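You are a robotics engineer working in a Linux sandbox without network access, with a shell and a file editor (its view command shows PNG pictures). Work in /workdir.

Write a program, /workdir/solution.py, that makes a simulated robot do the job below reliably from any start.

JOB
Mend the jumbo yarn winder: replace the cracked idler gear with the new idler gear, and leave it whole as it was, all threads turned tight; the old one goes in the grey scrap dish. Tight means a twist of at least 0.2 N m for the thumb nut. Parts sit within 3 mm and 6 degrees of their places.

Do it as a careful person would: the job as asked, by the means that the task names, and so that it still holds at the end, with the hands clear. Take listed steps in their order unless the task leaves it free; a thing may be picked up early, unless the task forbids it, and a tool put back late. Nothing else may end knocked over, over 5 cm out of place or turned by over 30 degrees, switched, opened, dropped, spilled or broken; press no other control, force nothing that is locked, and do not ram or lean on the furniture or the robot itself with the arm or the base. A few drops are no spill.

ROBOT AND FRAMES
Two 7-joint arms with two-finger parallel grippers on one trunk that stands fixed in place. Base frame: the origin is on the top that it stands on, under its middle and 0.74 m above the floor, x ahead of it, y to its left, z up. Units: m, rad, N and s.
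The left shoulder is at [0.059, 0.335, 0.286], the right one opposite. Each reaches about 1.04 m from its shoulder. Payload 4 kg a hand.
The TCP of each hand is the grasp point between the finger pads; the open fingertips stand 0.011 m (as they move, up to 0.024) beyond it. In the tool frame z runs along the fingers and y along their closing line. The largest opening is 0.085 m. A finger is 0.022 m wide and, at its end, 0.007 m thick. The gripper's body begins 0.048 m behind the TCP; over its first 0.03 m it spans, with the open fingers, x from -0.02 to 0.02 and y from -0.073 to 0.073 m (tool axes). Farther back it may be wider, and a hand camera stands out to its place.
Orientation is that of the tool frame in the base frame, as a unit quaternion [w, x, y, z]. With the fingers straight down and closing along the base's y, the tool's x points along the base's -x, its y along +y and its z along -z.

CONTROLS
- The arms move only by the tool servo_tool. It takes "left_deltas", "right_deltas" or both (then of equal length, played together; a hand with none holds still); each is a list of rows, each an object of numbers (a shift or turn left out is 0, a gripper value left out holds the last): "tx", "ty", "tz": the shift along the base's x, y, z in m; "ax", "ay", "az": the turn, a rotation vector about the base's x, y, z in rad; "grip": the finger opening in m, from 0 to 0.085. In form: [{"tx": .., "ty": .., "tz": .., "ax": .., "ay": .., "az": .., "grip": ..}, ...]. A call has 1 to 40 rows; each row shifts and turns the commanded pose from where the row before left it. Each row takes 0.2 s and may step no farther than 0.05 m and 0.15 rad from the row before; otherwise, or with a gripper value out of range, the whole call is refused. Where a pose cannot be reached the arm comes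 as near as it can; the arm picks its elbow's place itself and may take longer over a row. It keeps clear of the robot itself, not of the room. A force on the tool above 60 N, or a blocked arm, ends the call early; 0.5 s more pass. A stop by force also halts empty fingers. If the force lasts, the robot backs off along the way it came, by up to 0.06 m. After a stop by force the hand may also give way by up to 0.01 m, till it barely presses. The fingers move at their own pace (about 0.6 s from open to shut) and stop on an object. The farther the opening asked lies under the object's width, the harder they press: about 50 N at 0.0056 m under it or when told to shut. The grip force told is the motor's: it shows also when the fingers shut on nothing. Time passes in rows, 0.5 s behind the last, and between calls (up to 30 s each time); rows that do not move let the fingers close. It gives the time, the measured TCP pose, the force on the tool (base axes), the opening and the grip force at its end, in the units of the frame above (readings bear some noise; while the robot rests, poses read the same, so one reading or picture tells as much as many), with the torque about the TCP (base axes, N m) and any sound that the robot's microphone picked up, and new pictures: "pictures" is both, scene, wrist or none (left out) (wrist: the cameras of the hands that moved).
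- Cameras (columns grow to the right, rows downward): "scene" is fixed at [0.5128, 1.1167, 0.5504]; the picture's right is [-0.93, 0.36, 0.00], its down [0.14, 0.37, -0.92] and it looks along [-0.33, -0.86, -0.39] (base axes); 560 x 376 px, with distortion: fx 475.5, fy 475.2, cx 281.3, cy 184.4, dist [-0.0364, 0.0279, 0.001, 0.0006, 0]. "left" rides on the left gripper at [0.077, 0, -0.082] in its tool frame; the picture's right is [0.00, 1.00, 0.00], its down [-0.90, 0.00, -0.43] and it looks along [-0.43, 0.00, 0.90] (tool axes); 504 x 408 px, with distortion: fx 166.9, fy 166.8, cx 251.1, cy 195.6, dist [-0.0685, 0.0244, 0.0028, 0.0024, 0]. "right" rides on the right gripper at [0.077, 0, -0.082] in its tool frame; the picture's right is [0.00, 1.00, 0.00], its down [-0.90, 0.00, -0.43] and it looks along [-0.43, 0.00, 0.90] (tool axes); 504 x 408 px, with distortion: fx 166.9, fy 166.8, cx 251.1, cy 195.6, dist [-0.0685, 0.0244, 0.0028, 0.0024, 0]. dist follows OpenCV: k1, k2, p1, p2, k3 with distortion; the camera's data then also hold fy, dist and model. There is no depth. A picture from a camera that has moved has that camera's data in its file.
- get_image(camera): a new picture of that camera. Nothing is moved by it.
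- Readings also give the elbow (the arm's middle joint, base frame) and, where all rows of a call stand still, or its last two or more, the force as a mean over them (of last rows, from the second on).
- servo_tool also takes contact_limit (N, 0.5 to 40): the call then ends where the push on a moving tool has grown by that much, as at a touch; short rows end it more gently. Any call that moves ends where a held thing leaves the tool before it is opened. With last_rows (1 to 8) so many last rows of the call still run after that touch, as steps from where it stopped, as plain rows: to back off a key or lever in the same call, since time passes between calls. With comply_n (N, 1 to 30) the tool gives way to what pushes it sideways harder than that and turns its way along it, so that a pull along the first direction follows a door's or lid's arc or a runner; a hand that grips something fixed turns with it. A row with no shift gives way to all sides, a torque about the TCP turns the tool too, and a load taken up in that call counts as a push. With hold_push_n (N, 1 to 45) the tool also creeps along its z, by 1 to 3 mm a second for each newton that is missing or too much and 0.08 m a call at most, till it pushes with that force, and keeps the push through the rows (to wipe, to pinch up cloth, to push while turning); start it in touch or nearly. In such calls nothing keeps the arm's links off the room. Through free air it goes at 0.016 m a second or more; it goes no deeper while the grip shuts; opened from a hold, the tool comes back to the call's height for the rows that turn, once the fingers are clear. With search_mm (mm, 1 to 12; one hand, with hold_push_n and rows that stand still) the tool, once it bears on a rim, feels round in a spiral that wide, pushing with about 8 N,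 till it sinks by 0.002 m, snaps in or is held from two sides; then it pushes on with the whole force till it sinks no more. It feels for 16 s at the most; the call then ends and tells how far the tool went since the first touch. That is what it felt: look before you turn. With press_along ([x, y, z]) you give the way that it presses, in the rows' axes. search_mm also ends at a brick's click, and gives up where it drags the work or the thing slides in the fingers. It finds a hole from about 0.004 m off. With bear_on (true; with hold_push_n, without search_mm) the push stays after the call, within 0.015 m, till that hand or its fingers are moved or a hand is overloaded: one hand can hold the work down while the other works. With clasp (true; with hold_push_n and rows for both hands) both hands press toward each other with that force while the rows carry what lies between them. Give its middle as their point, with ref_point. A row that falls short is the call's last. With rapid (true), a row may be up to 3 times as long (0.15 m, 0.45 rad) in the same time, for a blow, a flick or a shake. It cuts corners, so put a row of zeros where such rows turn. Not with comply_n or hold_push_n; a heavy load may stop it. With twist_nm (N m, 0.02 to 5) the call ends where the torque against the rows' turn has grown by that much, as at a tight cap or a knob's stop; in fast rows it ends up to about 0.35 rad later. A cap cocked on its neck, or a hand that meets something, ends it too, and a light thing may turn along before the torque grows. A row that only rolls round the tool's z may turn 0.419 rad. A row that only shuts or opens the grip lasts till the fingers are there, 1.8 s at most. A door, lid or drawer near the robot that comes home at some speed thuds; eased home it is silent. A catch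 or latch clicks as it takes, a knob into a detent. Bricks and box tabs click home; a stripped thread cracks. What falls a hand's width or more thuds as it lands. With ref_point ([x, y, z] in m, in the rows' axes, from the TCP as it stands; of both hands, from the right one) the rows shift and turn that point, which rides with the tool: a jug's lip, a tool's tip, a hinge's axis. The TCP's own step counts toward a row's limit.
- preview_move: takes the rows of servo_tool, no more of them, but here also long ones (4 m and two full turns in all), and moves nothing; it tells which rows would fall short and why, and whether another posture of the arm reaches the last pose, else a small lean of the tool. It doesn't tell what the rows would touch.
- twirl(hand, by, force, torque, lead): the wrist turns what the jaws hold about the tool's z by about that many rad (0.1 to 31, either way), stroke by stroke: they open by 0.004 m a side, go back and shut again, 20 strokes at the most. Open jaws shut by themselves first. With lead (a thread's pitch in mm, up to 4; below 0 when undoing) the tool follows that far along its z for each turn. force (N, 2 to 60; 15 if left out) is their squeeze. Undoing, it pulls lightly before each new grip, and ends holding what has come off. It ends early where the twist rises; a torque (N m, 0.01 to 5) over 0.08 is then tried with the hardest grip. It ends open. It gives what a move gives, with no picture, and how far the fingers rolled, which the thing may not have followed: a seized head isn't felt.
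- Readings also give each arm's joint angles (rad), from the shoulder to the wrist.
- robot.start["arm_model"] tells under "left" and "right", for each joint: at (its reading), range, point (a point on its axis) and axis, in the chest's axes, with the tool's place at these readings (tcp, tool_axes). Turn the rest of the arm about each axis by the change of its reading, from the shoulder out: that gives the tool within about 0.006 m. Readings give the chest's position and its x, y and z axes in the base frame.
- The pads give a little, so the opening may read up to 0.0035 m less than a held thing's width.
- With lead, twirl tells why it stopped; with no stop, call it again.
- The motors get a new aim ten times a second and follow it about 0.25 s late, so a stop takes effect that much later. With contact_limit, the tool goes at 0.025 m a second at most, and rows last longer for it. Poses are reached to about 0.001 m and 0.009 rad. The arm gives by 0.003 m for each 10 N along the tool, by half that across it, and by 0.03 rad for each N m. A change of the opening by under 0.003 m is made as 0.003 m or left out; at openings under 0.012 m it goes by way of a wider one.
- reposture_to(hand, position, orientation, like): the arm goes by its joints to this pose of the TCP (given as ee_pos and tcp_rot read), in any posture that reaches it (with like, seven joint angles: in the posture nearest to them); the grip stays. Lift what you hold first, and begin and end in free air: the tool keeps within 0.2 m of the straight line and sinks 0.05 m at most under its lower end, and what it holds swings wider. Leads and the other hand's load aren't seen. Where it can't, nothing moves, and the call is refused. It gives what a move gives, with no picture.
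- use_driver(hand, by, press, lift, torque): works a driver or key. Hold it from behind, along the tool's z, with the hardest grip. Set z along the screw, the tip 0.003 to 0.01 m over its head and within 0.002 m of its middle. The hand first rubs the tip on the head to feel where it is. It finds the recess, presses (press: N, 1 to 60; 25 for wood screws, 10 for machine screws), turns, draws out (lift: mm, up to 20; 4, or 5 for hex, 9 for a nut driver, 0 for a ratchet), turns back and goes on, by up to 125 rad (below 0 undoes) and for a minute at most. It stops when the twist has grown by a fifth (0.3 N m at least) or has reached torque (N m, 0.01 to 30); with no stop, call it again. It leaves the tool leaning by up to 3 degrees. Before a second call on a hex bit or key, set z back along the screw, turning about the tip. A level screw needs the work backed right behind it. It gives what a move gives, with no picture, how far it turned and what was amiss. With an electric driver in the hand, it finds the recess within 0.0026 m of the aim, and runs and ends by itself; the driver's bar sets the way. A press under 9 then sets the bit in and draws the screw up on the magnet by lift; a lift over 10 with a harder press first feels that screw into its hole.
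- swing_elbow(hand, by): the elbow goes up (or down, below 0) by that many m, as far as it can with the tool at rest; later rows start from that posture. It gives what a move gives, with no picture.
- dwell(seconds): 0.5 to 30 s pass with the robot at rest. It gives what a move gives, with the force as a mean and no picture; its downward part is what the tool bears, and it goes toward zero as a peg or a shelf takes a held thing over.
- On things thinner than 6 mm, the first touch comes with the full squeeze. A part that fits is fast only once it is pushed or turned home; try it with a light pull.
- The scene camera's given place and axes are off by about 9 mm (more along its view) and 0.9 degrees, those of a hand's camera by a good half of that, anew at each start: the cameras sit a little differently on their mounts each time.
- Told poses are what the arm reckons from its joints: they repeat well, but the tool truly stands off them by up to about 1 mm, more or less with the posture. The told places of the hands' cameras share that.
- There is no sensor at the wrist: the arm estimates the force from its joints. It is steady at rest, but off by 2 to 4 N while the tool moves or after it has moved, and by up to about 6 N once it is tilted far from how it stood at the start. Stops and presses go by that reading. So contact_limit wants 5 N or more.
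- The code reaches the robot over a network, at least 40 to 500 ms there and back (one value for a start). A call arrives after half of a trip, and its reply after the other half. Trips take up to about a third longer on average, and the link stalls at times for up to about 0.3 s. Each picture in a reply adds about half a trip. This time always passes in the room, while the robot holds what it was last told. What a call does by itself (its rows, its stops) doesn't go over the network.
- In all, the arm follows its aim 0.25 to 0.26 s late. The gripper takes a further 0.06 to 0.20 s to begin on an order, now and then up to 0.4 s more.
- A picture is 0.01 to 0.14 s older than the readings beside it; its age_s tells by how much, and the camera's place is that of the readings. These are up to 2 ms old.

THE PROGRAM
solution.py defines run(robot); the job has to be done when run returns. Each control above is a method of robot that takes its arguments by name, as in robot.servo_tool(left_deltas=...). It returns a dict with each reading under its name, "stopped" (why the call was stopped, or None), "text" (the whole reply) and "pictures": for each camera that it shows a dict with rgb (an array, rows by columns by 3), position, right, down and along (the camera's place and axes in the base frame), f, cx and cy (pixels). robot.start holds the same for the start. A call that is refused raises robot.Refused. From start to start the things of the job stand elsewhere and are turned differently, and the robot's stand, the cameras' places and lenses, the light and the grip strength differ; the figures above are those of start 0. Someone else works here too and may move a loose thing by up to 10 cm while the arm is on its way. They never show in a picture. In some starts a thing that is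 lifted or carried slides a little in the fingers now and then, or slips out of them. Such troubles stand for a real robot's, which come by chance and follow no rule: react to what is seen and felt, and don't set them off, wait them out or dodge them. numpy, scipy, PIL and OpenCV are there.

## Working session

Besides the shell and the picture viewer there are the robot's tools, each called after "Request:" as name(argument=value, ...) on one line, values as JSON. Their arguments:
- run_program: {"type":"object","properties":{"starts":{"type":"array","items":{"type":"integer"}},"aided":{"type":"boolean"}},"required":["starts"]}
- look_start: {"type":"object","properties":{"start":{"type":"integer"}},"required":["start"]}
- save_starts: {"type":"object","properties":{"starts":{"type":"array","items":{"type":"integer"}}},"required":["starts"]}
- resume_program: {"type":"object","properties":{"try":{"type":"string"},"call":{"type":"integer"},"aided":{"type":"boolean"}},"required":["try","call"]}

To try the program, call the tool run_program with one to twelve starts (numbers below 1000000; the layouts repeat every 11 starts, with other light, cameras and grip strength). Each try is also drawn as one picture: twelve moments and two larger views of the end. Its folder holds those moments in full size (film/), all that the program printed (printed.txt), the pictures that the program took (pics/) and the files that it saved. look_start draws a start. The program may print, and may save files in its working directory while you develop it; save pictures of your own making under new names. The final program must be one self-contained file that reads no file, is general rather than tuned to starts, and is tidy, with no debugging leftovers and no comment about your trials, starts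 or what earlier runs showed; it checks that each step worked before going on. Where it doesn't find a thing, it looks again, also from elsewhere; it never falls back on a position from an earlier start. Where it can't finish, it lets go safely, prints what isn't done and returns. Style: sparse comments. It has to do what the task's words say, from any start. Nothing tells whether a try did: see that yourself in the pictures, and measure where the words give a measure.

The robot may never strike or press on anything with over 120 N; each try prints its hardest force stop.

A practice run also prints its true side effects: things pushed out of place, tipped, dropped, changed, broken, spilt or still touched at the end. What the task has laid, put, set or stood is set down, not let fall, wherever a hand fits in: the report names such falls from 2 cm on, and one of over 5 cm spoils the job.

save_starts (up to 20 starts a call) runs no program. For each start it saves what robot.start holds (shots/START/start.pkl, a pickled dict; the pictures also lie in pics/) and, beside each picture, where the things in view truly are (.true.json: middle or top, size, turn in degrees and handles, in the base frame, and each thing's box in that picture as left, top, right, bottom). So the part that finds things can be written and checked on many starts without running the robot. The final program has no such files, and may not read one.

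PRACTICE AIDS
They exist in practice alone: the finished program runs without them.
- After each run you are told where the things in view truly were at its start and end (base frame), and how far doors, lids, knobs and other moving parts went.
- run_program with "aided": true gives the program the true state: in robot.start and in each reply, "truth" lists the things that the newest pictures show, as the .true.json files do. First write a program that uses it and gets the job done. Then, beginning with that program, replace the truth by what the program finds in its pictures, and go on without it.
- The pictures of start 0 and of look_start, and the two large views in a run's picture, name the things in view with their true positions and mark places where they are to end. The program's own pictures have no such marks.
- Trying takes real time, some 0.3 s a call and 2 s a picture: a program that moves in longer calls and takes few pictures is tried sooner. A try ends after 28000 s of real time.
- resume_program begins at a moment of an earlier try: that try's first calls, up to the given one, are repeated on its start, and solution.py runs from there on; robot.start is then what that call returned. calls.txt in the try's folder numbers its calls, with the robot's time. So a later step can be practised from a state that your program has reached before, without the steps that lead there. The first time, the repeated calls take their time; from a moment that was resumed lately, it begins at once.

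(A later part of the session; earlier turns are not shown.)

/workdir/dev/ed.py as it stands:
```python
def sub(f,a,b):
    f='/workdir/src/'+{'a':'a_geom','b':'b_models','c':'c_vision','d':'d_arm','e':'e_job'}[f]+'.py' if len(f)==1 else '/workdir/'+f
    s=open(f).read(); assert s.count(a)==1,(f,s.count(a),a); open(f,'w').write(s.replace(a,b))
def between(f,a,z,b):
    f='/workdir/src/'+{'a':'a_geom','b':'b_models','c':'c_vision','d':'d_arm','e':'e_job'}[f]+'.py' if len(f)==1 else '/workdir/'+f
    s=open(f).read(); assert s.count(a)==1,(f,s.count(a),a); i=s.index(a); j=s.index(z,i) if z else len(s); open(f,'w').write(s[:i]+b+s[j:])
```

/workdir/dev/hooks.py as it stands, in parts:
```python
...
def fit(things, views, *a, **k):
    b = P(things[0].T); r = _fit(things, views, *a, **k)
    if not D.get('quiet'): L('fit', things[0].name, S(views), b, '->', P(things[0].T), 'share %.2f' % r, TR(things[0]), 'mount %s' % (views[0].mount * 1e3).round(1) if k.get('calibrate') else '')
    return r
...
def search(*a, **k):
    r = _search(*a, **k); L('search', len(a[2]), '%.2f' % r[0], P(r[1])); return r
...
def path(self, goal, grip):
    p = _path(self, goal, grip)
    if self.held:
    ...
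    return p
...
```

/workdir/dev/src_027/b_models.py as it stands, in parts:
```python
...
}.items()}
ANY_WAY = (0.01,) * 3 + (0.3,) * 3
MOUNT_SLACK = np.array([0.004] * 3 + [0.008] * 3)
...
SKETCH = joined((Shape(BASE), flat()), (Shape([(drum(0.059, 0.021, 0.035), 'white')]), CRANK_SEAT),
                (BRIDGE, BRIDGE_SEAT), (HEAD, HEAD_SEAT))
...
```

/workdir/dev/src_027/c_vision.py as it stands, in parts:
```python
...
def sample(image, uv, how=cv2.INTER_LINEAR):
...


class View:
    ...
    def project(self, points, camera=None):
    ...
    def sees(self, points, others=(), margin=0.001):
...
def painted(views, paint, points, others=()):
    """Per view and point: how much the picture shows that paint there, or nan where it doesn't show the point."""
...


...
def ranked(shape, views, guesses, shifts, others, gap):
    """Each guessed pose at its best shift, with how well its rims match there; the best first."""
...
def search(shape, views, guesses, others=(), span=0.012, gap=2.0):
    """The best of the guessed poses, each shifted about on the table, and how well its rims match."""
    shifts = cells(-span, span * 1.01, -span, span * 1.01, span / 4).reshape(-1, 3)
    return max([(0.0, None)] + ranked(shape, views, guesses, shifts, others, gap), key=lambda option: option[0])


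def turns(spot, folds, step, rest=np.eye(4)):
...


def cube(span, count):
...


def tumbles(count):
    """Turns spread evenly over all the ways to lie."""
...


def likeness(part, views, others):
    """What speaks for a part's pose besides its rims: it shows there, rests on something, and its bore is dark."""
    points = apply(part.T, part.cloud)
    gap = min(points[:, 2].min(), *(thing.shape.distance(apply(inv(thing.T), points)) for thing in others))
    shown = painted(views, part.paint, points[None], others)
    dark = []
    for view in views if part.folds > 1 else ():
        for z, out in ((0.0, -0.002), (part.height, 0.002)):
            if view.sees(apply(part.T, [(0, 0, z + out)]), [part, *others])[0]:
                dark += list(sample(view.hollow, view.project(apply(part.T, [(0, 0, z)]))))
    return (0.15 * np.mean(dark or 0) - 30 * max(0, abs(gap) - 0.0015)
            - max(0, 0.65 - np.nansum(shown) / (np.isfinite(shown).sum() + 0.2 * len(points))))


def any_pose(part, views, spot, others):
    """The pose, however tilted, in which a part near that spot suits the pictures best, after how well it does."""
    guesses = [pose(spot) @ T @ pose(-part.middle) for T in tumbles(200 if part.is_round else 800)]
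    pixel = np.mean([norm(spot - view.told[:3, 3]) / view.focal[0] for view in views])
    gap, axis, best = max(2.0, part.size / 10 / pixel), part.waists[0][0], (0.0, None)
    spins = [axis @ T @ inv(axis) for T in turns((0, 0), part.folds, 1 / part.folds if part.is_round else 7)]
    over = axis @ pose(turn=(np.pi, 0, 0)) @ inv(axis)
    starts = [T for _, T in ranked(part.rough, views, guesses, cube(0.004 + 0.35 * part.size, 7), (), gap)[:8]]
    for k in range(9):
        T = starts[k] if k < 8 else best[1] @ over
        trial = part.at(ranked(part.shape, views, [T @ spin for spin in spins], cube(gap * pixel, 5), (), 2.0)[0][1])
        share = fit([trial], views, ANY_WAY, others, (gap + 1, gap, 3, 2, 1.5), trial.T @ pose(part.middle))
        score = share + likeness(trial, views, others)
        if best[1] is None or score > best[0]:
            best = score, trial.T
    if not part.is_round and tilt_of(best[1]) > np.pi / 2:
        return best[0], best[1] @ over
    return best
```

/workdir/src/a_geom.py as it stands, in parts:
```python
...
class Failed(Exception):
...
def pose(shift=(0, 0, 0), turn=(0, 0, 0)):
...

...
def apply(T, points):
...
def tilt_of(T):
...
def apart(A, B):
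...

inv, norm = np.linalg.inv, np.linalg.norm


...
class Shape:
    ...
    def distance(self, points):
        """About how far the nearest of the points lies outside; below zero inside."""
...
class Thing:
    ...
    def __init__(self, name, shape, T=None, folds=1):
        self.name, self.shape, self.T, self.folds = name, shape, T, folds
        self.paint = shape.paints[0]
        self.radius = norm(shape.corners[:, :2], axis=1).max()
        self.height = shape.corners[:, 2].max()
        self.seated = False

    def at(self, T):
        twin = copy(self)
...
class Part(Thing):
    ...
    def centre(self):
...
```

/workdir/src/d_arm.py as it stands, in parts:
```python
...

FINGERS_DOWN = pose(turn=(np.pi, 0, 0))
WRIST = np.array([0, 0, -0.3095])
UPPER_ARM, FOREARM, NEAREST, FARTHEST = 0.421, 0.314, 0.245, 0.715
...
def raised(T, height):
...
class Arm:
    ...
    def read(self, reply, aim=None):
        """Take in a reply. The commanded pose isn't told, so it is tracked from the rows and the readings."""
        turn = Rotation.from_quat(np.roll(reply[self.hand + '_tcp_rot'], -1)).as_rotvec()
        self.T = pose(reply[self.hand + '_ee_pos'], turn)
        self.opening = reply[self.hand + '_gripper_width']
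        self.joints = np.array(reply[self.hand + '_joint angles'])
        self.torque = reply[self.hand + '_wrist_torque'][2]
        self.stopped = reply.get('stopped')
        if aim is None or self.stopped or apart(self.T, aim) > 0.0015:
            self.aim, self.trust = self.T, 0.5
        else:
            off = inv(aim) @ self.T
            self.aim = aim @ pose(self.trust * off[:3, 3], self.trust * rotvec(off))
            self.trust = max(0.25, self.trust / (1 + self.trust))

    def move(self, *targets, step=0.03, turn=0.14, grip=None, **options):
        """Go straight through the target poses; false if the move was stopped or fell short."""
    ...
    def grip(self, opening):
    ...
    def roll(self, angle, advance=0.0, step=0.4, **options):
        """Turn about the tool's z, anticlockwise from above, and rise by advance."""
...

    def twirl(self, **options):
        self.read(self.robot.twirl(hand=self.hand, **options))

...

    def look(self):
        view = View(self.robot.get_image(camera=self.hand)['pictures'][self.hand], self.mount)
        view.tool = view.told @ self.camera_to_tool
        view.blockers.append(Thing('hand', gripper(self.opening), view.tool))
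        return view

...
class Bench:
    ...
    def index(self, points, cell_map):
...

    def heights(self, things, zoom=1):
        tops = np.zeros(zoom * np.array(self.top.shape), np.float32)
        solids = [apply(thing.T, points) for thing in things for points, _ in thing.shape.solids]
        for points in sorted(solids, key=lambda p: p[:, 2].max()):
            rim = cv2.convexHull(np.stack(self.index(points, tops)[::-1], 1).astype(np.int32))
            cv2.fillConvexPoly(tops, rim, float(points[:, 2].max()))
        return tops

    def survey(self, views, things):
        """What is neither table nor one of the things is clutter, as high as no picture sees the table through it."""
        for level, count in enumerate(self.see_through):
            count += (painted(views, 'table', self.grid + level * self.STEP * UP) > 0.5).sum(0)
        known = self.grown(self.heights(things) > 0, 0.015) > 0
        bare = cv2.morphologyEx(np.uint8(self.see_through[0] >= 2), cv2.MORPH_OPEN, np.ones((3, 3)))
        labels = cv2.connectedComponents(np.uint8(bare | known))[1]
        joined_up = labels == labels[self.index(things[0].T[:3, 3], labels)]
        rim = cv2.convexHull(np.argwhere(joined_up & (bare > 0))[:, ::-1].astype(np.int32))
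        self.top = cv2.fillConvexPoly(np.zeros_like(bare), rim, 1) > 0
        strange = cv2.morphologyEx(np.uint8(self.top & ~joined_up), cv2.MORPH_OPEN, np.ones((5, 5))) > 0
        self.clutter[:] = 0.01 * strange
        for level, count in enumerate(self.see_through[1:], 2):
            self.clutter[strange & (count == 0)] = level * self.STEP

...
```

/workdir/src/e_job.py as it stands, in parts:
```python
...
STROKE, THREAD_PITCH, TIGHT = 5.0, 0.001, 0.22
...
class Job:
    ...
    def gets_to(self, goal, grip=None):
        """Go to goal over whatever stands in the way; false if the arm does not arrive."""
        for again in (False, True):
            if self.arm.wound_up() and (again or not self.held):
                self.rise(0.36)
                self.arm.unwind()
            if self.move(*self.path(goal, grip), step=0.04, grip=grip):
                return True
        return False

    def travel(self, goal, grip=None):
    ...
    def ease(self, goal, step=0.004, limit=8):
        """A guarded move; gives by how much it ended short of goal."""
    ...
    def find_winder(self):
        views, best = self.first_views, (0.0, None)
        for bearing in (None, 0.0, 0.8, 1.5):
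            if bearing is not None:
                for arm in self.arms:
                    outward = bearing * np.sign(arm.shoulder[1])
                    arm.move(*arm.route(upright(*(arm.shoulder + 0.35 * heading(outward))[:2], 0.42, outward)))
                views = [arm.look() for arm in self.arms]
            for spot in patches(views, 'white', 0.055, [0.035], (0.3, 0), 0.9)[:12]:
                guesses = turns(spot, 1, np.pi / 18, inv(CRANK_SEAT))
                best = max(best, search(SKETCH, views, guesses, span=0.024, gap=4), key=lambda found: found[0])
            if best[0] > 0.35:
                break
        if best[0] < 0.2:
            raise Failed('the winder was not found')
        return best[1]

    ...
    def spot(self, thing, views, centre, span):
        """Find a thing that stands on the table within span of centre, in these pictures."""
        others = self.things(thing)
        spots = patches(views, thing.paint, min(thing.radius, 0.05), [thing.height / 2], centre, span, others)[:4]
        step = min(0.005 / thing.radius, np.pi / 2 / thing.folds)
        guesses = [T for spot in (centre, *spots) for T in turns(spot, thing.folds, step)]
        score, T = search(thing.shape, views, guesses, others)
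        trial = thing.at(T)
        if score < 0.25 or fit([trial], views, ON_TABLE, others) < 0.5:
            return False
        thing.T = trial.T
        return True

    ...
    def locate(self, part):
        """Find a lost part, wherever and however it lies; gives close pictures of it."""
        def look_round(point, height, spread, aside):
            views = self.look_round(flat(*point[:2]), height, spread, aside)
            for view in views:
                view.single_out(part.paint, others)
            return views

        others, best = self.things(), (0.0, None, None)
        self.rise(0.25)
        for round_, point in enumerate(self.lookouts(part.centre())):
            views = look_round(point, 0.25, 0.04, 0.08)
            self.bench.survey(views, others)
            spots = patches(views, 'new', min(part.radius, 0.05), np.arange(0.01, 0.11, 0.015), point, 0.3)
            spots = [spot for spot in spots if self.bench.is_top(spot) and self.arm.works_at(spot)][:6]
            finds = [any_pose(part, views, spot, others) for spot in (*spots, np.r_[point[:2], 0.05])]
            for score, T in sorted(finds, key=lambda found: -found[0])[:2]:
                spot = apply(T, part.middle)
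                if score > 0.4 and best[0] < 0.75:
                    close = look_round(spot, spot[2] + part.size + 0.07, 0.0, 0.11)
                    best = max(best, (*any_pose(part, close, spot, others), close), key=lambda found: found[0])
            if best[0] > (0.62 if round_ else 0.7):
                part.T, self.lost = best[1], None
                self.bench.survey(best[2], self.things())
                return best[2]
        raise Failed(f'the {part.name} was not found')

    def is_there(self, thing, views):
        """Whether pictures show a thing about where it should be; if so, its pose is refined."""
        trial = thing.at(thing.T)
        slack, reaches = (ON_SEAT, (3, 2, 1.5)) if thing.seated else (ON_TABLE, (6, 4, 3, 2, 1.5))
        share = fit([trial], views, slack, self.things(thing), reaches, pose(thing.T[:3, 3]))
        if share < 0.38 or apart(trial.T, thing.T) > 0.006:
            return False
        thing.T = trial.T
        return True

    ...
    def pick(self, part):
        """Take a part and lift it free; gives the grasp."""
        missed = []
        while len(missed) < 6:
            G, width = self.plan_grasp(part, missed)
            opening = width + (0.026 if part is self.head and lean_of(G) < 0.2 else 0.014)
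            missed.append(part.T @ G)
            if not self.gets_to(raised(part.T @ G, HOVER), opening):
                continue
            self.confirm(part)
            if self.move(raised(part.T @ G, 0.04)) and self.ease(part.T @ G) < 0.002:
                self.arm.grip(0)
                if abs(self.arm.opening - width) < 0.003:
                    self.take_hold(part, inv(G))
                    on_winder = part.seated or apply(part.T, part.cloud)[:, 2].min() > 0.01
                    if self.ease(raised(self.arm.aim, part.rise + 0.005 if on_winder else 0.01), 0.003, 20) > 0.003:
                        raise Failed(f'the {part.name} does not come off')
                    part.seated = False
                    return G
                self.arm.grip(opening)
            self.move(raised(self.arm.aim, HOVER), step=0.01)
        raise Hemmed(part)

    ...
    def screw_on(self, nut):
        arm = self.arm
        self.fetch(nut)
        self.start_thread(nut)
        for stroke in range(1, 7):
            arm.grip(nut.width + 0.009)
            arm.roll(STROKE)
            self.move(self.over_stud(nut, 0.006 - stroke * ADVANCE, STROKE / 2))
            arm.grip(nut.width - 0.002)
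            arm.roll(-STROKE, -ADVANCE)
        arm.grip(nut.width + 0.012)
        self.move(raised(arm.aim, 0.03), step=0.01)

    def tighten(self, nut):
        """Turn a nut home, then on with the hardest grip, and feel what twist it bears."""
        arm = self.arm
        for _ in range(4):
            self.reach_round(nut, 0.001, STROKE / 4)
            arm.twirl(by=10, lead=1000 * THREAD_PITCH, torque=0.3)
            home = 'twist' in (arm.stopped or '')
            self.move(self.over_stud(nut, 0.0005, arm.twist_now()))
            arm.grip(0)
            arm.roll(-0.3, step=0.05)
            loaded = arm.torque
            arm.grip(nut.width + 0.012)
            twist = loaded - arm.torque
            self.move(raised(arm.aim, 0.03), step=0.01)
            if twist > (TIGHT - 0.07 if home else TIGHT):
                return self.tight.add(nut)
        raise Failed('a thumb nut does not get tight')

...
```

```bash
cd /workdir && grep -n "twirl" runs/029_start116/calls.txt runs/029_start115/calls.txt | cut -c1-200; grep -n -B3 -A8 "\. twirl" runs/029_start116/log.txt | cut -c1-200 | head -40; cat > solution.py <<'E'
import numpy as np
from scipy.spatial.transform import Rotation
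def run(robot):
    H='left'
    def yaw(r):
        R=Rotation.from_quat(np.roll(r[H+'_tcp_rot'],-1)).as_matrix(); return np.degrees(np.arctan2(R[0,1],-R[1,1]))
    def show(tag,r):
        t=robot.get_image(camera=H)['truth']; p=np.array(r[H+'_ee_pos'])
        n=min([x for x in t if x['name']=='thumb nut'],key=lambda x:np.linalg.norm(np.array(x['centre'])[:2]-p[:2]))
        print(tag,'tool %.1f'%yaw(r),'nut',n['yaw'],n['centre'][2],'Tz',r[H+'_wrist_torque'][2],'w',r[H+'_gripper_width'],'g',r[H+'_grip_force'],r['stopped'] or '')
    def rows(*r,**k): return robot.servo_tool(**{H+'_deltas':list(r)},**k)
    r=rows({}); show('start',r); print([x for x in robot.get_image(camera=H)['truth'] if x['name']=='thumb nut'])
    r=robot.twirl(hand=H,by=10,lead=1.0,torque=0.3); show('twirl',r)
    r=rows({'grip':0}); show('grip',r)
    for k in range(6): r=rows({'az':-0.05}); show('tight',r)
    r=rows({'grip':0.039}); show('open',r)
    r=rows({'grip':0}); show('grip',r)
    for k in range(16): r=rows({'az':0.06}); show('loose',r)
    for k in range(22): r=rows({'az':-0.06}); show('tight',r)
    r=rows({'grip':0.039}); show('open',r)
E
```

```text
runs/029_start116/calls.txt:710:710 1880.5 s twirl
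runs/029_start116/calls.txt:718:718 1918.3 s twirl
runs/029_start115/calls.txt:431:431 1234.6 s twirl
runs/029_start115/calls.txt:439:439 1279.6 s twirl
runs/029_start115/calls.txt:447:447 1309.4 s twirl
2402-1861.8 c708       > ease (169.9 537.2 88.5 y132.3 t0.0) 
2403-1864.0 c709         . servo 8 {'contact_limit': 8} (169.9 537.0 88.3 y132.5 t0.1) w38.7 g0 F [-0.4, -0.7, 1.0] Tz 0.05 q [-1.12, 0.29, -0.04, 2.48, 0.03, 0.38, -1.26] ez0.69 hardest press of base
2404-1864.0 c709       < ease 0.0002668 
2405:1880.5 c710     . twirl 0 {'by': 10, 'lead': 1.0, 'torque': 0.3} (170.0 536.7 88.8 y40.9 t0.4) w40.8 g0 F [-0.5, -0.4, 0.6] Tz 0.07 q [-1.4, 0.31, -0.38, 2.46, 0.31, 0.41, 0.03] ez0.69 hardest pr
2406-1881.3 c711     . servo 1  (170.0 536.7 87.8 y40.9 t0.4) w40.8 g0 F [-0.2, -0.3, 0.0] Tz 0.07 q [-1.39, 0.32, -0.38, 2.47, 0.31, 0.4, 0.03] ez0.69 hardest press of base, trunk or arm so far: 51 N
2407-1882.6 c712     . servo 1  (169.9 536.9 88.0 y40.9 t0.2) w27.2 g42 F [1.6, -0.6, 0.2] Tz -0.03 q [-1.41, 0.32, -0.39, 2.47, 0.3, 0.4, 0.05] ez0.69 hardest press of base, trunk or arm so far: 51 N
2408-1884.4 c713     . servo 6  (170.0 536.8 88.0 y24.1 t0.1) w26.4 g42 F [0.6, -2.7, 0.9] Tz 0.07 q [-1.47, 0.33, -0.46, 2.46, 0.37, 0.41, 0.26] ez0.69 hardest press of base, trunk or arm so far: 51 
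2409-1885.5 c714     . servo 1  (170.0 536.9 88.0 y23.5 t0.1) w38.7 g0 F [-0.1, -2.1, 1.0] Tz -0.08 q [-1.47, 0.33, -0.46, 2.46, 0.37, 0.41, 0.27] ez0.69 hardest press of base, trunk or arm so far: 51
2410-1886.7 c715     . servo 3  (169.8 536.9 118.3 y23.5 t0.1) w38.7 g0 F [0.6, -1.2, -1.1] Tz -0.06 q [-1.57, 0.23, -0.56, 2.42, 0.24, 0.54, 0.4] ez0.70 hardest press of base, trunk or arm so far: 51
2411-1886.7 c715 > attempt tighten thumb nut 
2412-1886.7 c715   # step 41 call 715
2413-1886.7 c715   > tighten thumb nut 
--
2418-1891.0 c716       > ease (269.9 537.3 88.5 y115.2 t0.0) 
2419-1893.3 c717         . servo 8 {'contact_limit': 8} (269.6 537.1 88.3 y115.2 t0.0) w38.7 g0 F [-0.6, -1.7, 0.7] Tz 0.08 q [-0.91, 0.38, -0.16, 2.3, 0.13, 0.48, -1.36] ez0.68 hardest press of base,
2420-1893.3 c717       < ease 0.0004681 
2421:1918.3 c718     . twirl 0 {'by': 10, 'lead': 1.0, 'torque': 0.3} (269.7 536.8 87.9 y7.1 t0.1) w40.3 g0 F [-0.5, -0.3, -0.3] Tz 0.06 q [-1.23, 0.44, -0.57, 2.29, 0.48, 0.52, 0.16] ez0.67 hardest p
2422-1919.1 c719     . servo 1  (269.7 536.8 87.9 y7.1 t0.1) w40.3 g0 F [-0.5, -0.3, -0.3] Tz 0.06 q [-1.23, 0.44, -0.57, 2.29, 0.48, 0.52, 0.16] ez0.67 hardest press of base, trunk or arm so far: 51 
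2423-1920.4 c720     . servo 1  (270.3 536.9 87.8 y7.1 t0.2) w26.9 g42 F [-0.6, -1.4, 1.5] Tz -0.07 q [-1.23, 0.44, -0.57, 2.29, 0.47, 0.52, 0.16] ez0.67 hardest press of base, trunk or arm so far: 51
2424-1922.2 c721     . servo 6  (269.9 536.8 87.8 y-9.8 t0.1) w27.2 g42 F [0.6, -0.8, 1.1] Tz 0.39 q [-1.28, 0.46, -0.65, 2.29, 0.54, 0.54, 0.38] ez0.67 hardest press of base, trunk or arm so far: 51 
2425-1923.3 c722     . servo 1  (269.9 536.8 87.8 y-10.3 t0.1) w38.7 g0 F [0.2, -1.3, 1.2] Tz 0.08 q [-1.28, 0.46, -0.65, 2.29, 0.54, 0.55, 0.39] ez0.66 hardest press of base, trunk or arm so far: 51 
2426-1924.5 c723     . servo 3  (270.3 537.4 117.8 y-10.2 t0.2) w38.7 g0 F [-0.9, 0.0, 0.9] Tz 0.05 q [-1.37, 0.39, -0.74, 2.24, 0.44, 0.65, 0.49] ez0.68 hardest press of base, trunk or arm so far: 51
2427-1924.5 c723 > attempt fit_head 
2428-1924.5 c723   # step 42 call 723
2429-1924.5 c723   > fit_head 
```

```bash
cd /workdir && grep -n "twirl" runs/028_start10[0124]/calls.txt; for d in runs/02[789]*; do grep -m1 -n "hardest press" $d/log.txt | cut -c1-330 | sed "s|^|$d |"; done
```

```text
runs/028_start100/calls.txt:293:293 801.2 s twirl
runs/028_start100/calls.txt:300:300 828.0 s twirl
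runs/028_start100/calls.txt:307:307 850.6 s twirl
runs/028_start100/calls.txt:314:314 875.2 s twirl
runs/028_start101/calls.txt:295:295 771.6 s twirl
runs/028_start101/calls.txt:302:302 825.1 s twirl
runs/028_start101/calls.txt:309:309 853.1 s twirl
runs/028_start101/calls.txt:316:316 876.7 s twirl
runs/028_start102/calls.txt:292:292 684.1 s twirl
runs/028_start102/calls.txt:299:299 706.2 s twirl
runs/028_start102/calls.txt:306:306 726.3 s twirl
runs/028_start102/calls.txt:313:313 746.3 s twirl
runs/028_start104/calls.txt:323:323 810.4 s twirl
runs/028_start104/calls.txt:330:330 848.3 s twirl
runs/028_start104/calls.txt:337:337 874.9 s twirl
runs/028_start104/calls.txt:344:344 896.7 s twirl
runs/028_start104/calls.txt:351:351 919.8 s twirl
runs/029_start116 1428:1104.1 c414         . servo 11 {'contact_limit': 8} (260.8 795.0 34.5 y-22.5 t43.6) w40.8 g0 F [-0.1, -3.9, 0.7] Tz 0.5 q [-2.14, 1.51, -1.35, 1.46, 0.72, 1.08, 1.37] ez0.32 the left upper arm leant on something, up to 51 N | hardest press of base, trunk or arm so far: 51 N
```

```bash
cd /workdir && sed -n 1405,1440p runs/029_start116/log.txt | cut -c1-260
```

```text
1083.7 c409       < look_round [v115,v116,v117,v118] 
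1083.7 c409       # any_pose thumb nut [v115,v116,v117,v118] [0.2773 0.7844 0.0132] 0.89 [0.2761 0.7846 0.0142] tilt 174 TRUE d=[47.  59.5  6.6] y126 t0
1083.7 c409     < locate [v115,v116,v117,v118] 
1083.7 c409 > attempt put_aside thumb nut 
1083.7 c409   # step 24 call 409
1083.7 c409   > put_aside thumb nut 
1083.7 c409     > pick thumb nut 
1083.7 c409       > plan_grasp thumb nut [] 
1083.7 c409         > plan_rescue thumb nut [] 
1083.7 c409         < plan_rescue [(-5.2 -11.6 -4.0 y65.8 t51.0),0.027] 
1083.7 c409         # plan lean 45 pitch 129 width 27 land 95 strain 0.0
1083.7 c409       < plan_grasp [(-5.2 -11.6 -4.0 y65.8 t51.0),0.027] 
1083.7 c409       > gets_to (265.5 788.9 92.9 y-22.8 t45.0) 0.041 
1099.3 c410         . servo 40  (263.5 788.5 94.0 y-22.7 t45.2) w40.8 g0 F [1.2, -2.1, 0.6] Tz 0.1 q [-2.15, 1.44, -1.41, 1.47, 0.65, 1.14, 1.33] ez0.35 
1100.1 c411         . servo 1  (263.4 788.6 94.0 y-22.6 t45.3) w40.8 g0 F [1.2, -2.1, 0.6] Tz 0.12 q [-2.15, 1.43, -1.41, 1.47, 0.65, 1.14, 1.33] ez0.35 
1100.1 c411       < gets_to True 
1100.1 c411       > confirm thumb nut 
1100.1 c412         look 119 (263.7 788.7 94.1 y-22.6 t45.2)
1100.1 c412         > is_there thumb nut [v119] 
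1100.1 c412           fit thumb nut [v119] (276.8 784.1 22.6 y42.8 t6.0) -> (276.2 784.5 22.6 y43.1 t6.0) share 1.00 TRUE d=[46.4 59.8  6.6] y126 t0 
1100.1 c412         < is_there True 
1101.3 c413       . servo 1  (265.6 789.3 68.6 y-22.7 t44.9) w40.8 g0 F [1.6, -2.0, 0.7] Tz 0.26 q [-2.14, 1.48, -1.4, 1.47, 0.69, 1.12, 1.33] ez0.33 
1101.3 c413       > ease (264.8 789.2 27.9 y-22.6 t45.0) 
1104.1 c414         . servo 11 {'contact_limit': 8} (260.8 795.0 34.5 y-22.5 t43.6) w40.8 g0 F [-0.1, -3.9, 0.7] Tz 0.5 q [-2.14, 1.51, -1.35, 1.46, 0.72, 1.08, 1.37] ez0.32 the left upper arm leant on something, up to 51 N | hardest press of base, trunk or ar
1104.1 c414       < ease 0.009683 
1106.2 c415       . servo 7  (264.7 789.2 93.0 y-22.7 t44.7) w40.8 g0 F [0.7, -2.7, -0.2] Tz 0.23 q [-2.15, 1.44, -1.42, 1.47, 0.66, 1.14, 1.32] ez0.35 the left upper arm leant on something, up to 51 N | hardest press of base, trunk or arm so far: 51 N
1106.2 c415       > plan_grasp thumb nut [(265.5 788.9 27.9 y-22.8 t45.0)] 
1106.2 c415         > plan_rescue thumb nut [(265.5 788.9 27.9 y-22.8 t45.0)] 
1106.2 c415         < plan_rescue [(-4.7 -10.4 -5.0 y-114.2 t46.0),0.027] 
1106.2 c415         # plan lean 40 pitch 134 width 27 land 100 strain 0.0
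1106.2 c415       < plan_grasp [(-4.7 -10.4 -5.0 y-114.2 t46.0),0.027] 
1106.2 c415       > gets_to (266.2 788.6 93.8 y157.4 t40.0) 0.041 
1106.2 c415         > rise 0.36 
1111.1 c416           . servo 8  (265.2 789.1 359.6 y-22.7 t44.6) w40.8 g0 F [0.2, -1.9, -0.9] Tz 0.29 q [-2.09, 1.07, -1.64, 1.14, 0.39, 1.55, 1.18] ez0.49 hardest press of base, trunk or arm so far: 51 N
1115.9 c417         . repos 0 {'position': [0.2652, 0.7891, 0.3596], 'orientation': [0.07401358273876316, 0.9071664803251112, -0.18203340619533648, 0.3720682807948637], 'like': [-1.1397563007974407, 0.0, -0.0, 1.136, 0.0, 1.55, 1.5353387115272086]} (265.7 788.
1124.2 c418         . servo 38  (264.9 788.8 94.3 y157.3 t39.8) w40.8 g0 F [-0.1, -2.2, 1.0] Tz 0.31 q [-1.3, 0.89, 0.41, 1.53, -0.97, 1.34, -0.61] ez0.55 hardest press of base, trunk or arm so far: 51 N
```

Request:
resume_program(try="028_start102", call=291, aided=true)

```text
start 102: the program ran to its end; ended at 745 s after 101 calls; force stops 0; side effects: none; picture: runs/030_start102/film.png
truly, at the start (base frame, m): crank wheel middle [0.47, 0.1, 0.054], turned 90.0 degrees; spindle gear middle [0.47, 0.233, 0.05], turned 108.0 degrees; idler gear middle [0.353, -0.029, 0.014], turned 66.0 degrees; gear bridge middle [0.47, 0.211, 0.055], turned 90.0 degrees; winding head middle [0.47, 0.234, 0.125], turned 108.0 degrees; axle cap middle [0.47, 0.1, 0.051], turned 90.0 degrees; thumb nut middle [0.52, 0.187, 0.068], turned 90.0 degrees; thumb nut middle [0.42, 0.187, 0.068], turned 90.0 degrees; cracked idler gear middle [0.468, 0.187, 0.035], turned 90.0 degrees; grey scrap dish top [0.47, -0.19, 0.003], turned 90.0 degrees; winder leaflet middle [0.159, -0.019, 0.133], turned 90.0 degrees
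truly, at the end (base frame, m): crank wheel middle [0.47, 0.1, 0.054], turned 90.0 degrees; spindle gear middle [0.47, 0.233, 0.05], turned 108.0 degrees; idler gear middle [0.47, 0.187, 0.035], turned 34.0 degrees; gear bridge middle [0.47, 0.211, 0.055], turned 90.0 degrees; winding head middle [0.323, 0.228, 0.062], turned 113.0 degrees; axle cap middle [0.47, 0.1, 0.051], turned 90.0 degrees; thumb nut middle [0.52, 0.187, 0.068], turned -36.0 degrees; thumb nut middle [0.42, 0.187, 0.068], turned -157.0 degrees; cracked idler gear middle [0.468, -0.188, 0.018], turned 70.0 degrees; grey scrap dish top [0.47, -0.19, 0.003], turned 90.0 degrees; winder leaflet middle [0.159, -0.019, 0.133], turned 90.0 degrees; grey scrap dish middle [0.47, -0.19, 0.011], turned 90.0 degrees
40.4 
tight tool -87.1 nut -157.0 0.068 Tz 0.2 w 0.0268 g 40.4 
open tool -87.2 nut -157.0 0.068 Tz -0.09 w 0.0387 g 0.0 
grip tool -87.2 nut -157.0 0.068 Tz -0.24 w 0.0268 g 40.7 
loose tool -84.7 nut -157.0 0.068 Tz -0.64 w 0.0268 g 40.9 
loose tool -81.2 nut -156.0 0.068 Tz -0.34 w 0.0273 g 40.4 
loose tool -77.8 nut -156.0 0.068 Tz -0.26 w 0.0273 g 40.7 
loose tool -74.1 nut -156.0 0.068 Tz -0.32 w 0.0273 g 40.6 
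loose tool -70.8 nut -156.0 0.068 Tz -0.09 w 0.0268 g 40.6 
loose tool -67.4 nut -156.0 0.068 Tz -0.28 w 0.0268 g 40.6 
loose tool -64.1 nut -155.0 0.068 Tz -0.29 w 0.0268 g 40.4 
loose tool -60.4 nut -153.0 0.068 Tz -0.16 w 0.0268 g 40.9 
loose tool -56.9 nut -149.0 0.068 Tz -0.38 w 0.0268 g 41.0 
loose tool -53.4 nut -146.0 0.068 Tz -0.04 w 0.0268 g 40.8 
loose tool -49.9 nut -143.0 0.068 Tz -0.22 w 0.0268 g 40.7 
loose tool -46.5 nut -139.0 0.068 Tz -0.08 w 0.0268 g 40.9 
loose tool -42.8 nut -136.0 0.068 Tz -0.04 w 0.0268 g 41.1 
loose tool -39.6 nut -132.0 0.068 Tz -0.06 w 0.0268 g 41.2 
loose tool -35.6 nut -129.0 0.068 Tz -0.11 w 0.0268 g 40.7 
loose tool -32.6 nut -125.0 0.068 Tz -0.02 w 0.0268 g 41.0 
tight tool -35.6 nut -128.0 0.068 Tz 0.01 w 0.0268 g 40.4 
tight tool -39.2 nut -132.0 0.068 Tz 0.05 w 0.0268 g 40.4 
tight tool -42.5 nut -135.0 0.068 Tz 0.03 w 0.0268 g 41.0 
tight tool -45.8 nut -138.0 0.068 Tz 0.07 w 0.0268 g 41.4 
tight tool -49.2 nut -141.0 0.068 Tz 0.17 w 0.0268 g 40.8 
tight tool -52.5 nut -144.0 0.068 Tz 0.23 w 0.0268 g 41.5 
tight tool -56.1 nut -147.0 0.068 Tz 0.09 w 0.0268 g 40.7 
tight tool -59.3 nut -149.0 0.068 Tz 0.27 w 0.0268 g 40.9 
tight tool -62.6 nut -151.0 0.068 Tz 0.35 w 0.0268 g 40.6 
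tight tool -66.0 nut -153.0 0.068 Tz 0.16 w 0.0268 g 40.6 
tight tool -69.5 nut -155.0 0.068 Tz 0.36 w 0.0268 g 40.2 
tight tool -72.9 nut -155.0 0.068 Tz 0.37 w 0.0273 g 40.6 
tight tool -76.4 nut -155.0 0.068 Tz 0.36 w 0.0273 g 40.8 
tight tool -80.0 nut -155.0 0.068 Tz 0.37 w 0.0273 g 40.6 
tight tool -83.5 nut -156.0 0.068 Tz 0.25 w 0.0268 g 40.9 
tight tool -87.0 nut -156.0 0.068 Tz 0.37 w 0.0268 g 40.4 
tight tool -90.1 nut -156.0 0.068 Tz 0.37 w 0.0268 g 40.4 
tight tool -93.6 nut -156.0 0.068 Tz 0.4 w 0.0268 g 41.0 
tight tool -97.0 nut -156.0 0.068 Tz 0.43 w 0.0273 g 40.8 
tight tool -100.6 nut -157.0 0.068 Tz 0.34 w 0.0273 g 40.8 
tight tool -104.1 nut -157.0 0.068 Tz 0.14 w 0.0273 g 40.8 
tight tool -107.8 nut -157.0 0.068 Tz 0.06 w 0.0268 g 40.5 
open tool -107.8 nut -157.0 0.068 Tz -0.11 w 0.0396 g 0.1
```

```bash
cd /workdir && head -14 runs/030_start102/printed.txt | cut -c1-400
```

```text
start tool 48.9 nut 5.0 0.068 Tz 0.07 w 0.0387 g 0.1 
[{'name': 'thumb nut', 'centre': [0.52, 0.187, 0.068], 'size': [0.027, 0.027, 0.016], 'yaw': -36.0, 'tilt': 0, 'foot_top_z': [0.06, 0.076]}, {'name': 'thumb nut', 'centre': [0.42, 0.187, 0.068], 'size': [0.027, 0.027, 0.016], 'yaw': 5.0, 'tilt': 0, 'foot_top_z': [0.06, 0.076]}]
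twirl tool -70.2 nut -156.0 0.068 Tz -0.03 w 0.0396 g 0.0 the twist at the wrist rose to the torque asked for
grip tool -70.2 nut -156.0 0.068 Tz 0.13 w 0.0268 g 40.8 
tight tool -72.4 nut -156.0 0.068 Tz 0.29 w 0.0273 g 40.6 
tight tool -75.3 nut -156.0 0.068 Tz 0.2 w 0.0273 g 41.0 
tight tool -78.2 nut -157.0 0.068 Tz 0.24 w 0.0273 g 40.8 
tight tool -81.1 nut -157.0 0.068 Tz 0.27 w 0.0273 g 41.1 
tight tool -84.1 nut -157.0 0.068 Tz 0.2 w 0.0268 g 40.4 
tight tool -87.1 nut -157.0 0.068 Tz 0.2 w 0.0268 g 40.4 
open tool -87.2 nut -157.0 0.068 Tz -0.09 w 0.0387 g 0.0 
grip tool -87.2 nut -157.0 0.068 Tz -0.24 w 0.0268 g 40.7 
loose tool -84.7 nut -157.0 0.068 Tz -0.64 w 0.0268 g 40.9 
loose tool -81.2 nut -156.0 0.068 Tz -0.34 w 0.0273 g 40.4 
```

```bash
cd /workdir && cat > dev/elbow.py <<'E'
import sys,re
for d in sys.argv[1:]:
    r=[(float(m[3]),m[1],m[2]) for l in open(d+'/log.txt') if (m:=re.search(r' (c\d+) .* q (\[.*?\]) ez(\d\.\d+)',l))]
    lo=[x for x in r if x[0]<0.5]
    print(d[5:],len(lo),min(r))
E
dev/py dev/elbow.py runs/02[789]* | awk '$2>0' | cut -c1-150; sed -n 1390,1404p runs/029_start116/log.txt | grep "\. " | cut -c1-200
```

```text
027_start21 12 (0.21, 'c155', '[0.81, 1.73, 1.36, 1.14, -0.31, 1.41, -1.8]')
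027_start24 5 (0.38, 'c165', '[-0.22, 1.32, 0.85, 1.27, 0.02, 1.14, -1.98]')
027_start25 6 (0.45, 'c251', '[0.22, 1.14, 1.42, 0.47, -1.32, 1.58, 1.05]')
027_start27 16 (0.31, 'c377', '[-1.23, 1.54, -1.35, 1.41, 0.45, 1.29, 1.42]')
027_start28 53 (0.27, 'c310', '[-0.5, 1.61, 1.36, 1.38, -0.5, 1.23, -1.62]')
027_start34 22 (0.33, 'c296', '[-1.01, 1.48, -1.24, 1.19, 0.32, 1.25, 1.68]')
027_start45 18 (0.2, 'c121', '[-1.18, 1.79, -1.7, 0.83, 0.84, 1.83, 1.8]')
028_start100 2 (0.48, 'c90', '[-1.18, 1.11, -1.67, 2.42, 1.18, 1.28, 1.04]')
028_start102 11 (0.43, 'c90', '[1.24, 1.21, 1.67, 2.05, -1.2, 1.48, -1.3]')
028_start104 11 (0.46, 'c286', '[-0.42, 1.16, -1.52, 1.98, 1.21, 1.37, 1.36]')
028_start105 8 (0.46, 'c240', '[-0.15, 1.12, 0.98, 1.76, -0.42, 0.57, -1.2]')
028_start106 10 (0.45, 'c254', '[-0.41, 1.18, -1.54, 1.98, 1.22, 1.4, 1.36]')
028_start107 2 (0.48, 'c40', '[0.17, 1.07, 1.7, 2.33, -1.12, 1.32, -1.12]')
028_start109 10 (0.44, 'c102', '[1.23, 1.18, 1.64, 2.04, -1.19, 1.46, -1.31]')
028_start110 4 (0.48, 'c24', '[0.61, -1.1, 1.48, 2.42, 1.19, 1.28, 1.01]')
029_start113 18 (0.4, 'c357', '[1.57, 1.29, 0.93, 1.13, -0.3, 1.38, -1.99]')
029_start115 22 (0.44, 'c40', '[1.03, 1.18, 1.5, 1.71, -1.18, 1.46, -1.55]')
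029_start116 40 (0.32, 'c414', '[-2.14, 1.51, -1.35, 1.46, 0.72, 1.08, 1.37]')
029_start118 7 (0.44, 'c224', '[-1.31, 1.2, -1.77, 2.26, 1.16, 1.48, 0.89]')
029_start119 8 (0.38, 'c160', '[-0.12, 1.33, 1.35, 1.7, -0.87, 1.06, -1.15]')
029_start120 8 (0.23, 'c76', '[-1.25, 1.72, -1.6, 1.4, 0.68, 1.32, 1.41]')
029_start122 2 (0.47, 'c121', '[-1.17, 1.14, -1.7, 2.43, 1.19, 1.33, 1.01]')
1074.9 c405         > look_down [0.2773 0.7844 0.    ] 0.09836 0.8 0.11 
1079.4 c406             . servo 18  (266.4 815.9 97.3 y109.3 t0.1) w85.1 g0 F [0.0, -0.3, 0.4] Tz 0.19 q [-0.95, 0.74, 0.37, 1.52, -0.31, 0.94, -0.49] ez0.59 
1079.4 c407         > look_down [0.2773 0.7844 0.    ] 0.09836 2.35 0.11 
1083.7 c408             . servo 17  (245.3 774.1 97.7 y-161.5 t0.2) w85.1 g0 F [-0.7, -0.3, 1.4] Tz 0.05 q [-0.69, 0.75, 0.79, 1.71, -0.63, 0.96, -1.74] ez0.59 
```

```bash
cd /workdir && cp -r src dev/src_029 && cat dev/ed.py && cat > /tmp/e.py <<'E'
from ed import *
between('d','    def heights(self, things, zoom=1):','    def survey(self, views, things):','''    def heights(self, things, zoom=1):
        tops = np.zeros(zoom * np.array(self.top.shape), np.float32)
        for thing in things:
            faces = np.split(thing.shape.planes @ inv(thing.T), thing.shape.first[1:])
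            for (points, _), planes in zip(thing.shape.solids, faces):
                points, roofs = apply(thing.T, points), planes[planes[:, 2] > 0.3]
                rim = np.stack(self.index(points, tops), 1).astype(np.int32)
                window = np.zeros(np.ptp(rim, axis=0)[::-1] + 1, np.uint8)
                under = np.argwhere(cv2.fillConvexPoly(window, cv2.convexHull(rim - rim.min(0)), 1).T) + rim.min(0)
                levels = -((under * self.PITCH / zoom + self.CORNER) @ roofs[:, :2].T + roofs[:, 3]) / roofs[:, 2]
                k = tuple(under.T)
                tops[k] = np.maximum(tops[k], levels.min(1, initial=points[:, 2].max()))
        return tops

''')
sub('d',"""        self.torque = reply[self.hand + '_wrist_torque'][2]
""","""        self.elbow, self.torque = reply[self.hand + '_elbow'], reply[self.hand + '_wrist_torque'][2]
""")
sub('d',"""    def twirl(self, **options):
""","""    def rolling_torque(self):
        \"\"\"The mean torque about the vertical while the tool rolls on clockwise.\"\"\"
        torques = []
        for _ in range(6):
            self.roll(-0.06)
            torques.append(self.torque)
        return np.mean(torques[1:])

    def twirl(self, **options):
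""")
sub('d',"""    def look(self):
""","""    def keep_elbow_up(self):
        if self.elbow[2] < 0.52:
            with suppress(self.robot.Refused):
                self.read(self.robot.swing_elbow(hand=self.hand, by=0.25), self.aim)

    def look(self):
""")
sub('e',"""            if self.move(*self.path(goal, grip), step=0.04, grip=grip):
                return True
        return False
""","""            poses = self.path(goal, grip)
            for k in range(0, len(poses), 14):
                arrived = self.move(*poses[k:k + 14], step=0.04, grip=grip)
                if self.arm.stopped:
                    break
                self.arm.keep_elbow_up()
            if arrived:
                return True
        return False
""")
between('e',"            arm.grip(0)\n            arm.roll(-0.3, step=0.05)","            self.move(raised(arm.aim, 0.03), step=0.01)\n            if twist >","""            arm.grip(0)
            loaded = arm.rolling_torque()
            arm.grip(nut.width + 0.012)
            twist = loaded - arm.rolling_torque()
""")
sub('e',"twist > (TIGHT - 0.07 if home else TIGHT)","twist > (TIGHT / 2 if home else TIGHT)")
sub('e',"""                    if self.ease(raised(self.arm.aim, part.rise + 0.005 if on_winder else 0.01), 0.003, 20) > 0.003:
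                        raise Failed(f'the {part.name} does not come off')
                    part.seated = False
                    return G
""","""                    free = raised(self.arm.aim, part.rise + 0.005 if on_winder else 0.01)
                    if any(self.ease(free, 0.003, 20) < 0.003 for _ in range(2)):
                        part.seated = False
                        return G
                    self.ease(missed[-1])
                    self.held = None
""")
sub('e',"""        if share < 0.38 or apart(trial.T, thing.T) > 0.006:
""","""        if share < 0.38 or apart(trial.T, thing.T) > (0.006 if share < 0.75 else 0.015):
""")
between('c',"def likeness(part, views, others):","@@END@@",'''def likeness(part, views, others):
    """What speaks for a part's pose besides its rims: it shows there, rests on something, and its bore is dark."""
    points = apply(part.T, part.cloud)
    gap = min(points[:, 2].min(), *(thing.shape.distance(apply(inv(thing.T), points)) for thing in others))
    shown = painted(views, part.paint, points[None], others)
    dark = []
    for view in views if part.folds > 1 else ():
        for z, out in ((0.0, -0.002), (part.height, 0.002)):
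            if view.sees(apply(part.T, [(0, 0, z + out)]), [part, *others])[0]:
                dark += list(sample(view.hollow, view.project(apply(part.T, [(0, 0, z)]))))
    is_twin = any(norm(thing.centre() - part.centre()) < 0.01 for thing in others if thing.shape is part.shape)
    return (0.15 * np.mean(dark or 0) - 30 * max(0, abs(gap) - 0.0015) - is_twin
            - max(0, 0.65 - np.nansum(shown) / (np.isfinite(shown).sum() + 0.2 * len(points))))


def any_pose(part, views, spot, others):
    """The pose, however tilted, in which a part near that spot suits the pictures best, after how well it does."""
    def about(point, turns):
        return [pose(point) @ T @ pose(-part.middle) for T in turns]

    def refined(guesses, slack=ANY_WAY, bonus=0.0):
        trial = part.at(ranked(part.shape, views, guesses, cube(gap * pixel, 5), (), 2.0)[0][1])
        share = fit([trial], views, slack, others, (gap + 1, gap, 3, 2, 1.5), trial.T @ pose(part.middle))
        return share + likeness(trial, views, others) + bonus, trial.T

    pixel = np.mean([norm(spot - view.told[:3, 3]) / view.focal[0] for view in views])
    gap, axis = max(2.0, part.size / 10 / pixel), part.waists[0][0]
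    spins = [axis @ T @ inv(axis) for T in turns((0, 0), part.folds, 1 / part.folds if part.is_round else 7)]
    over = axis @ UPSIDE_DOWN @ inv(axis)
    guesses = about(spot, tumbles(200 if part.is_round else 800))
    starts = ranked(part.rough, views, guesses, cube(0.004 + 0.35 * part.size, 7), (), gap)[:8]
    best = best_of(refined([T @ spin for spin in spins]) for _, T in starts)
    levels = [about(apply(best[1], part.middle), turns((0, 0), part.folds, part.fine_turn, side))
              for side in (np.eye(4), UPSIDE_DOWN)]
    score, T = best_of([best, refined([best[1] @ over @ spin for spin in spins]),
                        *(refined(guesses, LEVEL, 0.1) for guesses in levels)])
    return score, T @ over if not part.is_round and tilt_of(T) > np.pi / 2 else T
''')
sub('b',"ANY_WAY = (0.01,) * 3 + (0.3,) * 3","ANY_WAY, LEVEL = (0.01, 0.01, 0.01, 0.3, 0.3, 0.3), (0.01, 0.01, 0.01, 0, 0, 0.3)")
sub('a',"inv, norm = np.linalg.inv, np.linalg.norm\n","""def best_of(scored):
    return max(scored, key=lambda option: option[0])


inv, norm = np.linalg.inv, np.linalg.norm
UPSIDE_DOWN = pose(turn=(np.pi, 0, 0))
""")
sub('a',"""        self.seated = False

    def at(self, T):""","""        self.fine_turn = min(0.005 / self.radius, np.pi / 2 / folds)
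        self.seated = False

    def at(self, T):""")
sub('e',"""        step = min(0.005 / thing.radius, np.pi / 2 / thing.folds)
        guesses = [T for spot in (centre, *spots) for T in turns(spot, thing.folds, step)]
""","""        guesses = [T for spot in (centre, *spots) for T in turns(spot, thing.folds, thing.fine_turn)]
""")
sub('c',"max([(0.0, None)] + ranked(shape, views, guesses, shifts, others, gap), key=lambda option: option[0])","best_of([(0.0, None), *ranked(shape, views, guesses, shifts, others, gap)])")
sub('e',"max(best, search(SKETCH, views, guesses, span=0.024, gap=4), key=lambda found: found[0])","best_of([best, search(SKETCH, views, guesses, span=0.024, gap=4)])")
sub('e',"max(best, (*any_pose(part, close, spot, others), close), key=lambda found: found[0])","best_of([best, (*any_pose(part, close, spot, others), close)])")
sub('d',"FINGERS_DOWN = pose(turn=(np.pi, 0, 0))\n","")
E
echo '@@END@@' >> src/c_vision.py; dev/py /tmp/e.py; sed -i '/^@@END@@$/d; s/@@END@@//' src/c_vision.py; sed -i 's/FINGERS_DOWN/UPSIDE_DOWN/g' src/*.py dev/hooks.py; tail -5 src/c_vision.py; head -8 src/d_arm.py; dev/py /tmp/a.py
```

```text
def sub(f,a,b):
    f='/workdir/src/'+{'a':'a_geom','b':'b_models','c':'c_vision','d':'d_arm','e':'e_job'}[f]+'.py' if len(f)==1 else '/workdir/'+f
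    s=open(f).read(); assert s.count(a)==1,(f,s.count(a),a); open(f,'w').write(s.replace(a,b))
def between(f,a,z,b):
    f='/workdir/src/'+{'a':'a_geom','b':'b_models','c':'c_vision','d':'d_arm','e':'e_job'}[f]+'.py' if len(f)==1 else '/workdir/'+f
    s=open(f).read(); assert s.count(a)==1,(f,s.count(a),a); i=s.index(a); j=s.index(z,i) if z else len(s); open(f,'w').write(s[:i]+b+s[j:])
    levels = [about(apply(best[1], part.middle), turns((0, 0), part.folds, part.fine_turn, side))
              for side in (np.eye(4), UPSIDE_DOWN)]
    score, T = best_of([best, refined([best[1] @ over @ spin for spin in spins]),
                        *(refined(guesses, LEVEL, 0.1) for guesses in levels)])
    return score, T @ over if not part.is_round and tilt_of(T) > np.pi / 2 else T


# ---------------------------------------------------------------- the arm

WRIST = np.array([0, 0, -0.3095])
UPPER_ARM, FOREARM, NEAREST, FARTHEST = 0.421, 0.314, 0.245, 0.715
OPEN = 0.085

029_start114 gear bridge [0.25  0.518 0.045] axis [ 0.41 -0.1   0.91] from shoulder 0.268
 n 3242 reach 2262.0 clear [('all', 45, 35), ('noself', 94, 74), ('noclutter', 45, 35)] best clearance in reach [0.0077 0.0109 0.0077]
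 clutter [0.0, 0.0, 0.0, 0.0, 0.0, 0.0, 0.0, 0.0, 0.0, 0.0, 0.0, 0.0, 0.0, 0.0, 0.0]
029_start117 cracked gear [0.311 0.134 0.021] axis [ 0.61 -0.55 -0.57] from shoulder 0.323
 n 14312 reach 8022.0 clear [('all', 0, 0), ('noself', 3, 3), ('noclutter', 1764, 938)] best clearance in reach [-0.0006  0.0012  0.0213]
 clutter [0.0, 0.0, 0.0, 0.0, 0.0, 0.18, 0.2, 0.16, 0.22, 0.24, 0.28, 0.28, 0.28, 0.28, 0.28]
029_start117 cracked gear [0.311 0.134 0.021] axis [ 0.61 -0.55 -0.57] from shoulder 0.323
 n 14312 reach 8022.0 clear [('all', 0, 0), ('noself', 101, 101), ('noclutter', 2119, 1225)] best clearance in reach [-0.0006  0.0107  0.022 ]
 clutter [0.0, 0.0, 0.0, 0.0, 0.0, 0.06, 0.2, 0.16, 0.22, 0.24, 0.28, 0.28, 0.28, 0.28, 0.28]
029_start120 winding head [0.301 0.213 0.04 ] axis [ 0.61 -0.76 -0.22] from shoulder 0.266
 n 14808 reach 8428.0 clear [('all', 524, 295), ('noself', 3684, 2077), ('noclutter', 2082, 1613)] best clearance in reach [0.0191 0.0472 0.0261]
 clutter [0.0, 0.0, 0.0, 0.0, 0.0, 0.0, 0.0, 0.0, 0.0, 0.0, 0.0, 0.0, 0.0, 0.0, 0.0]
```

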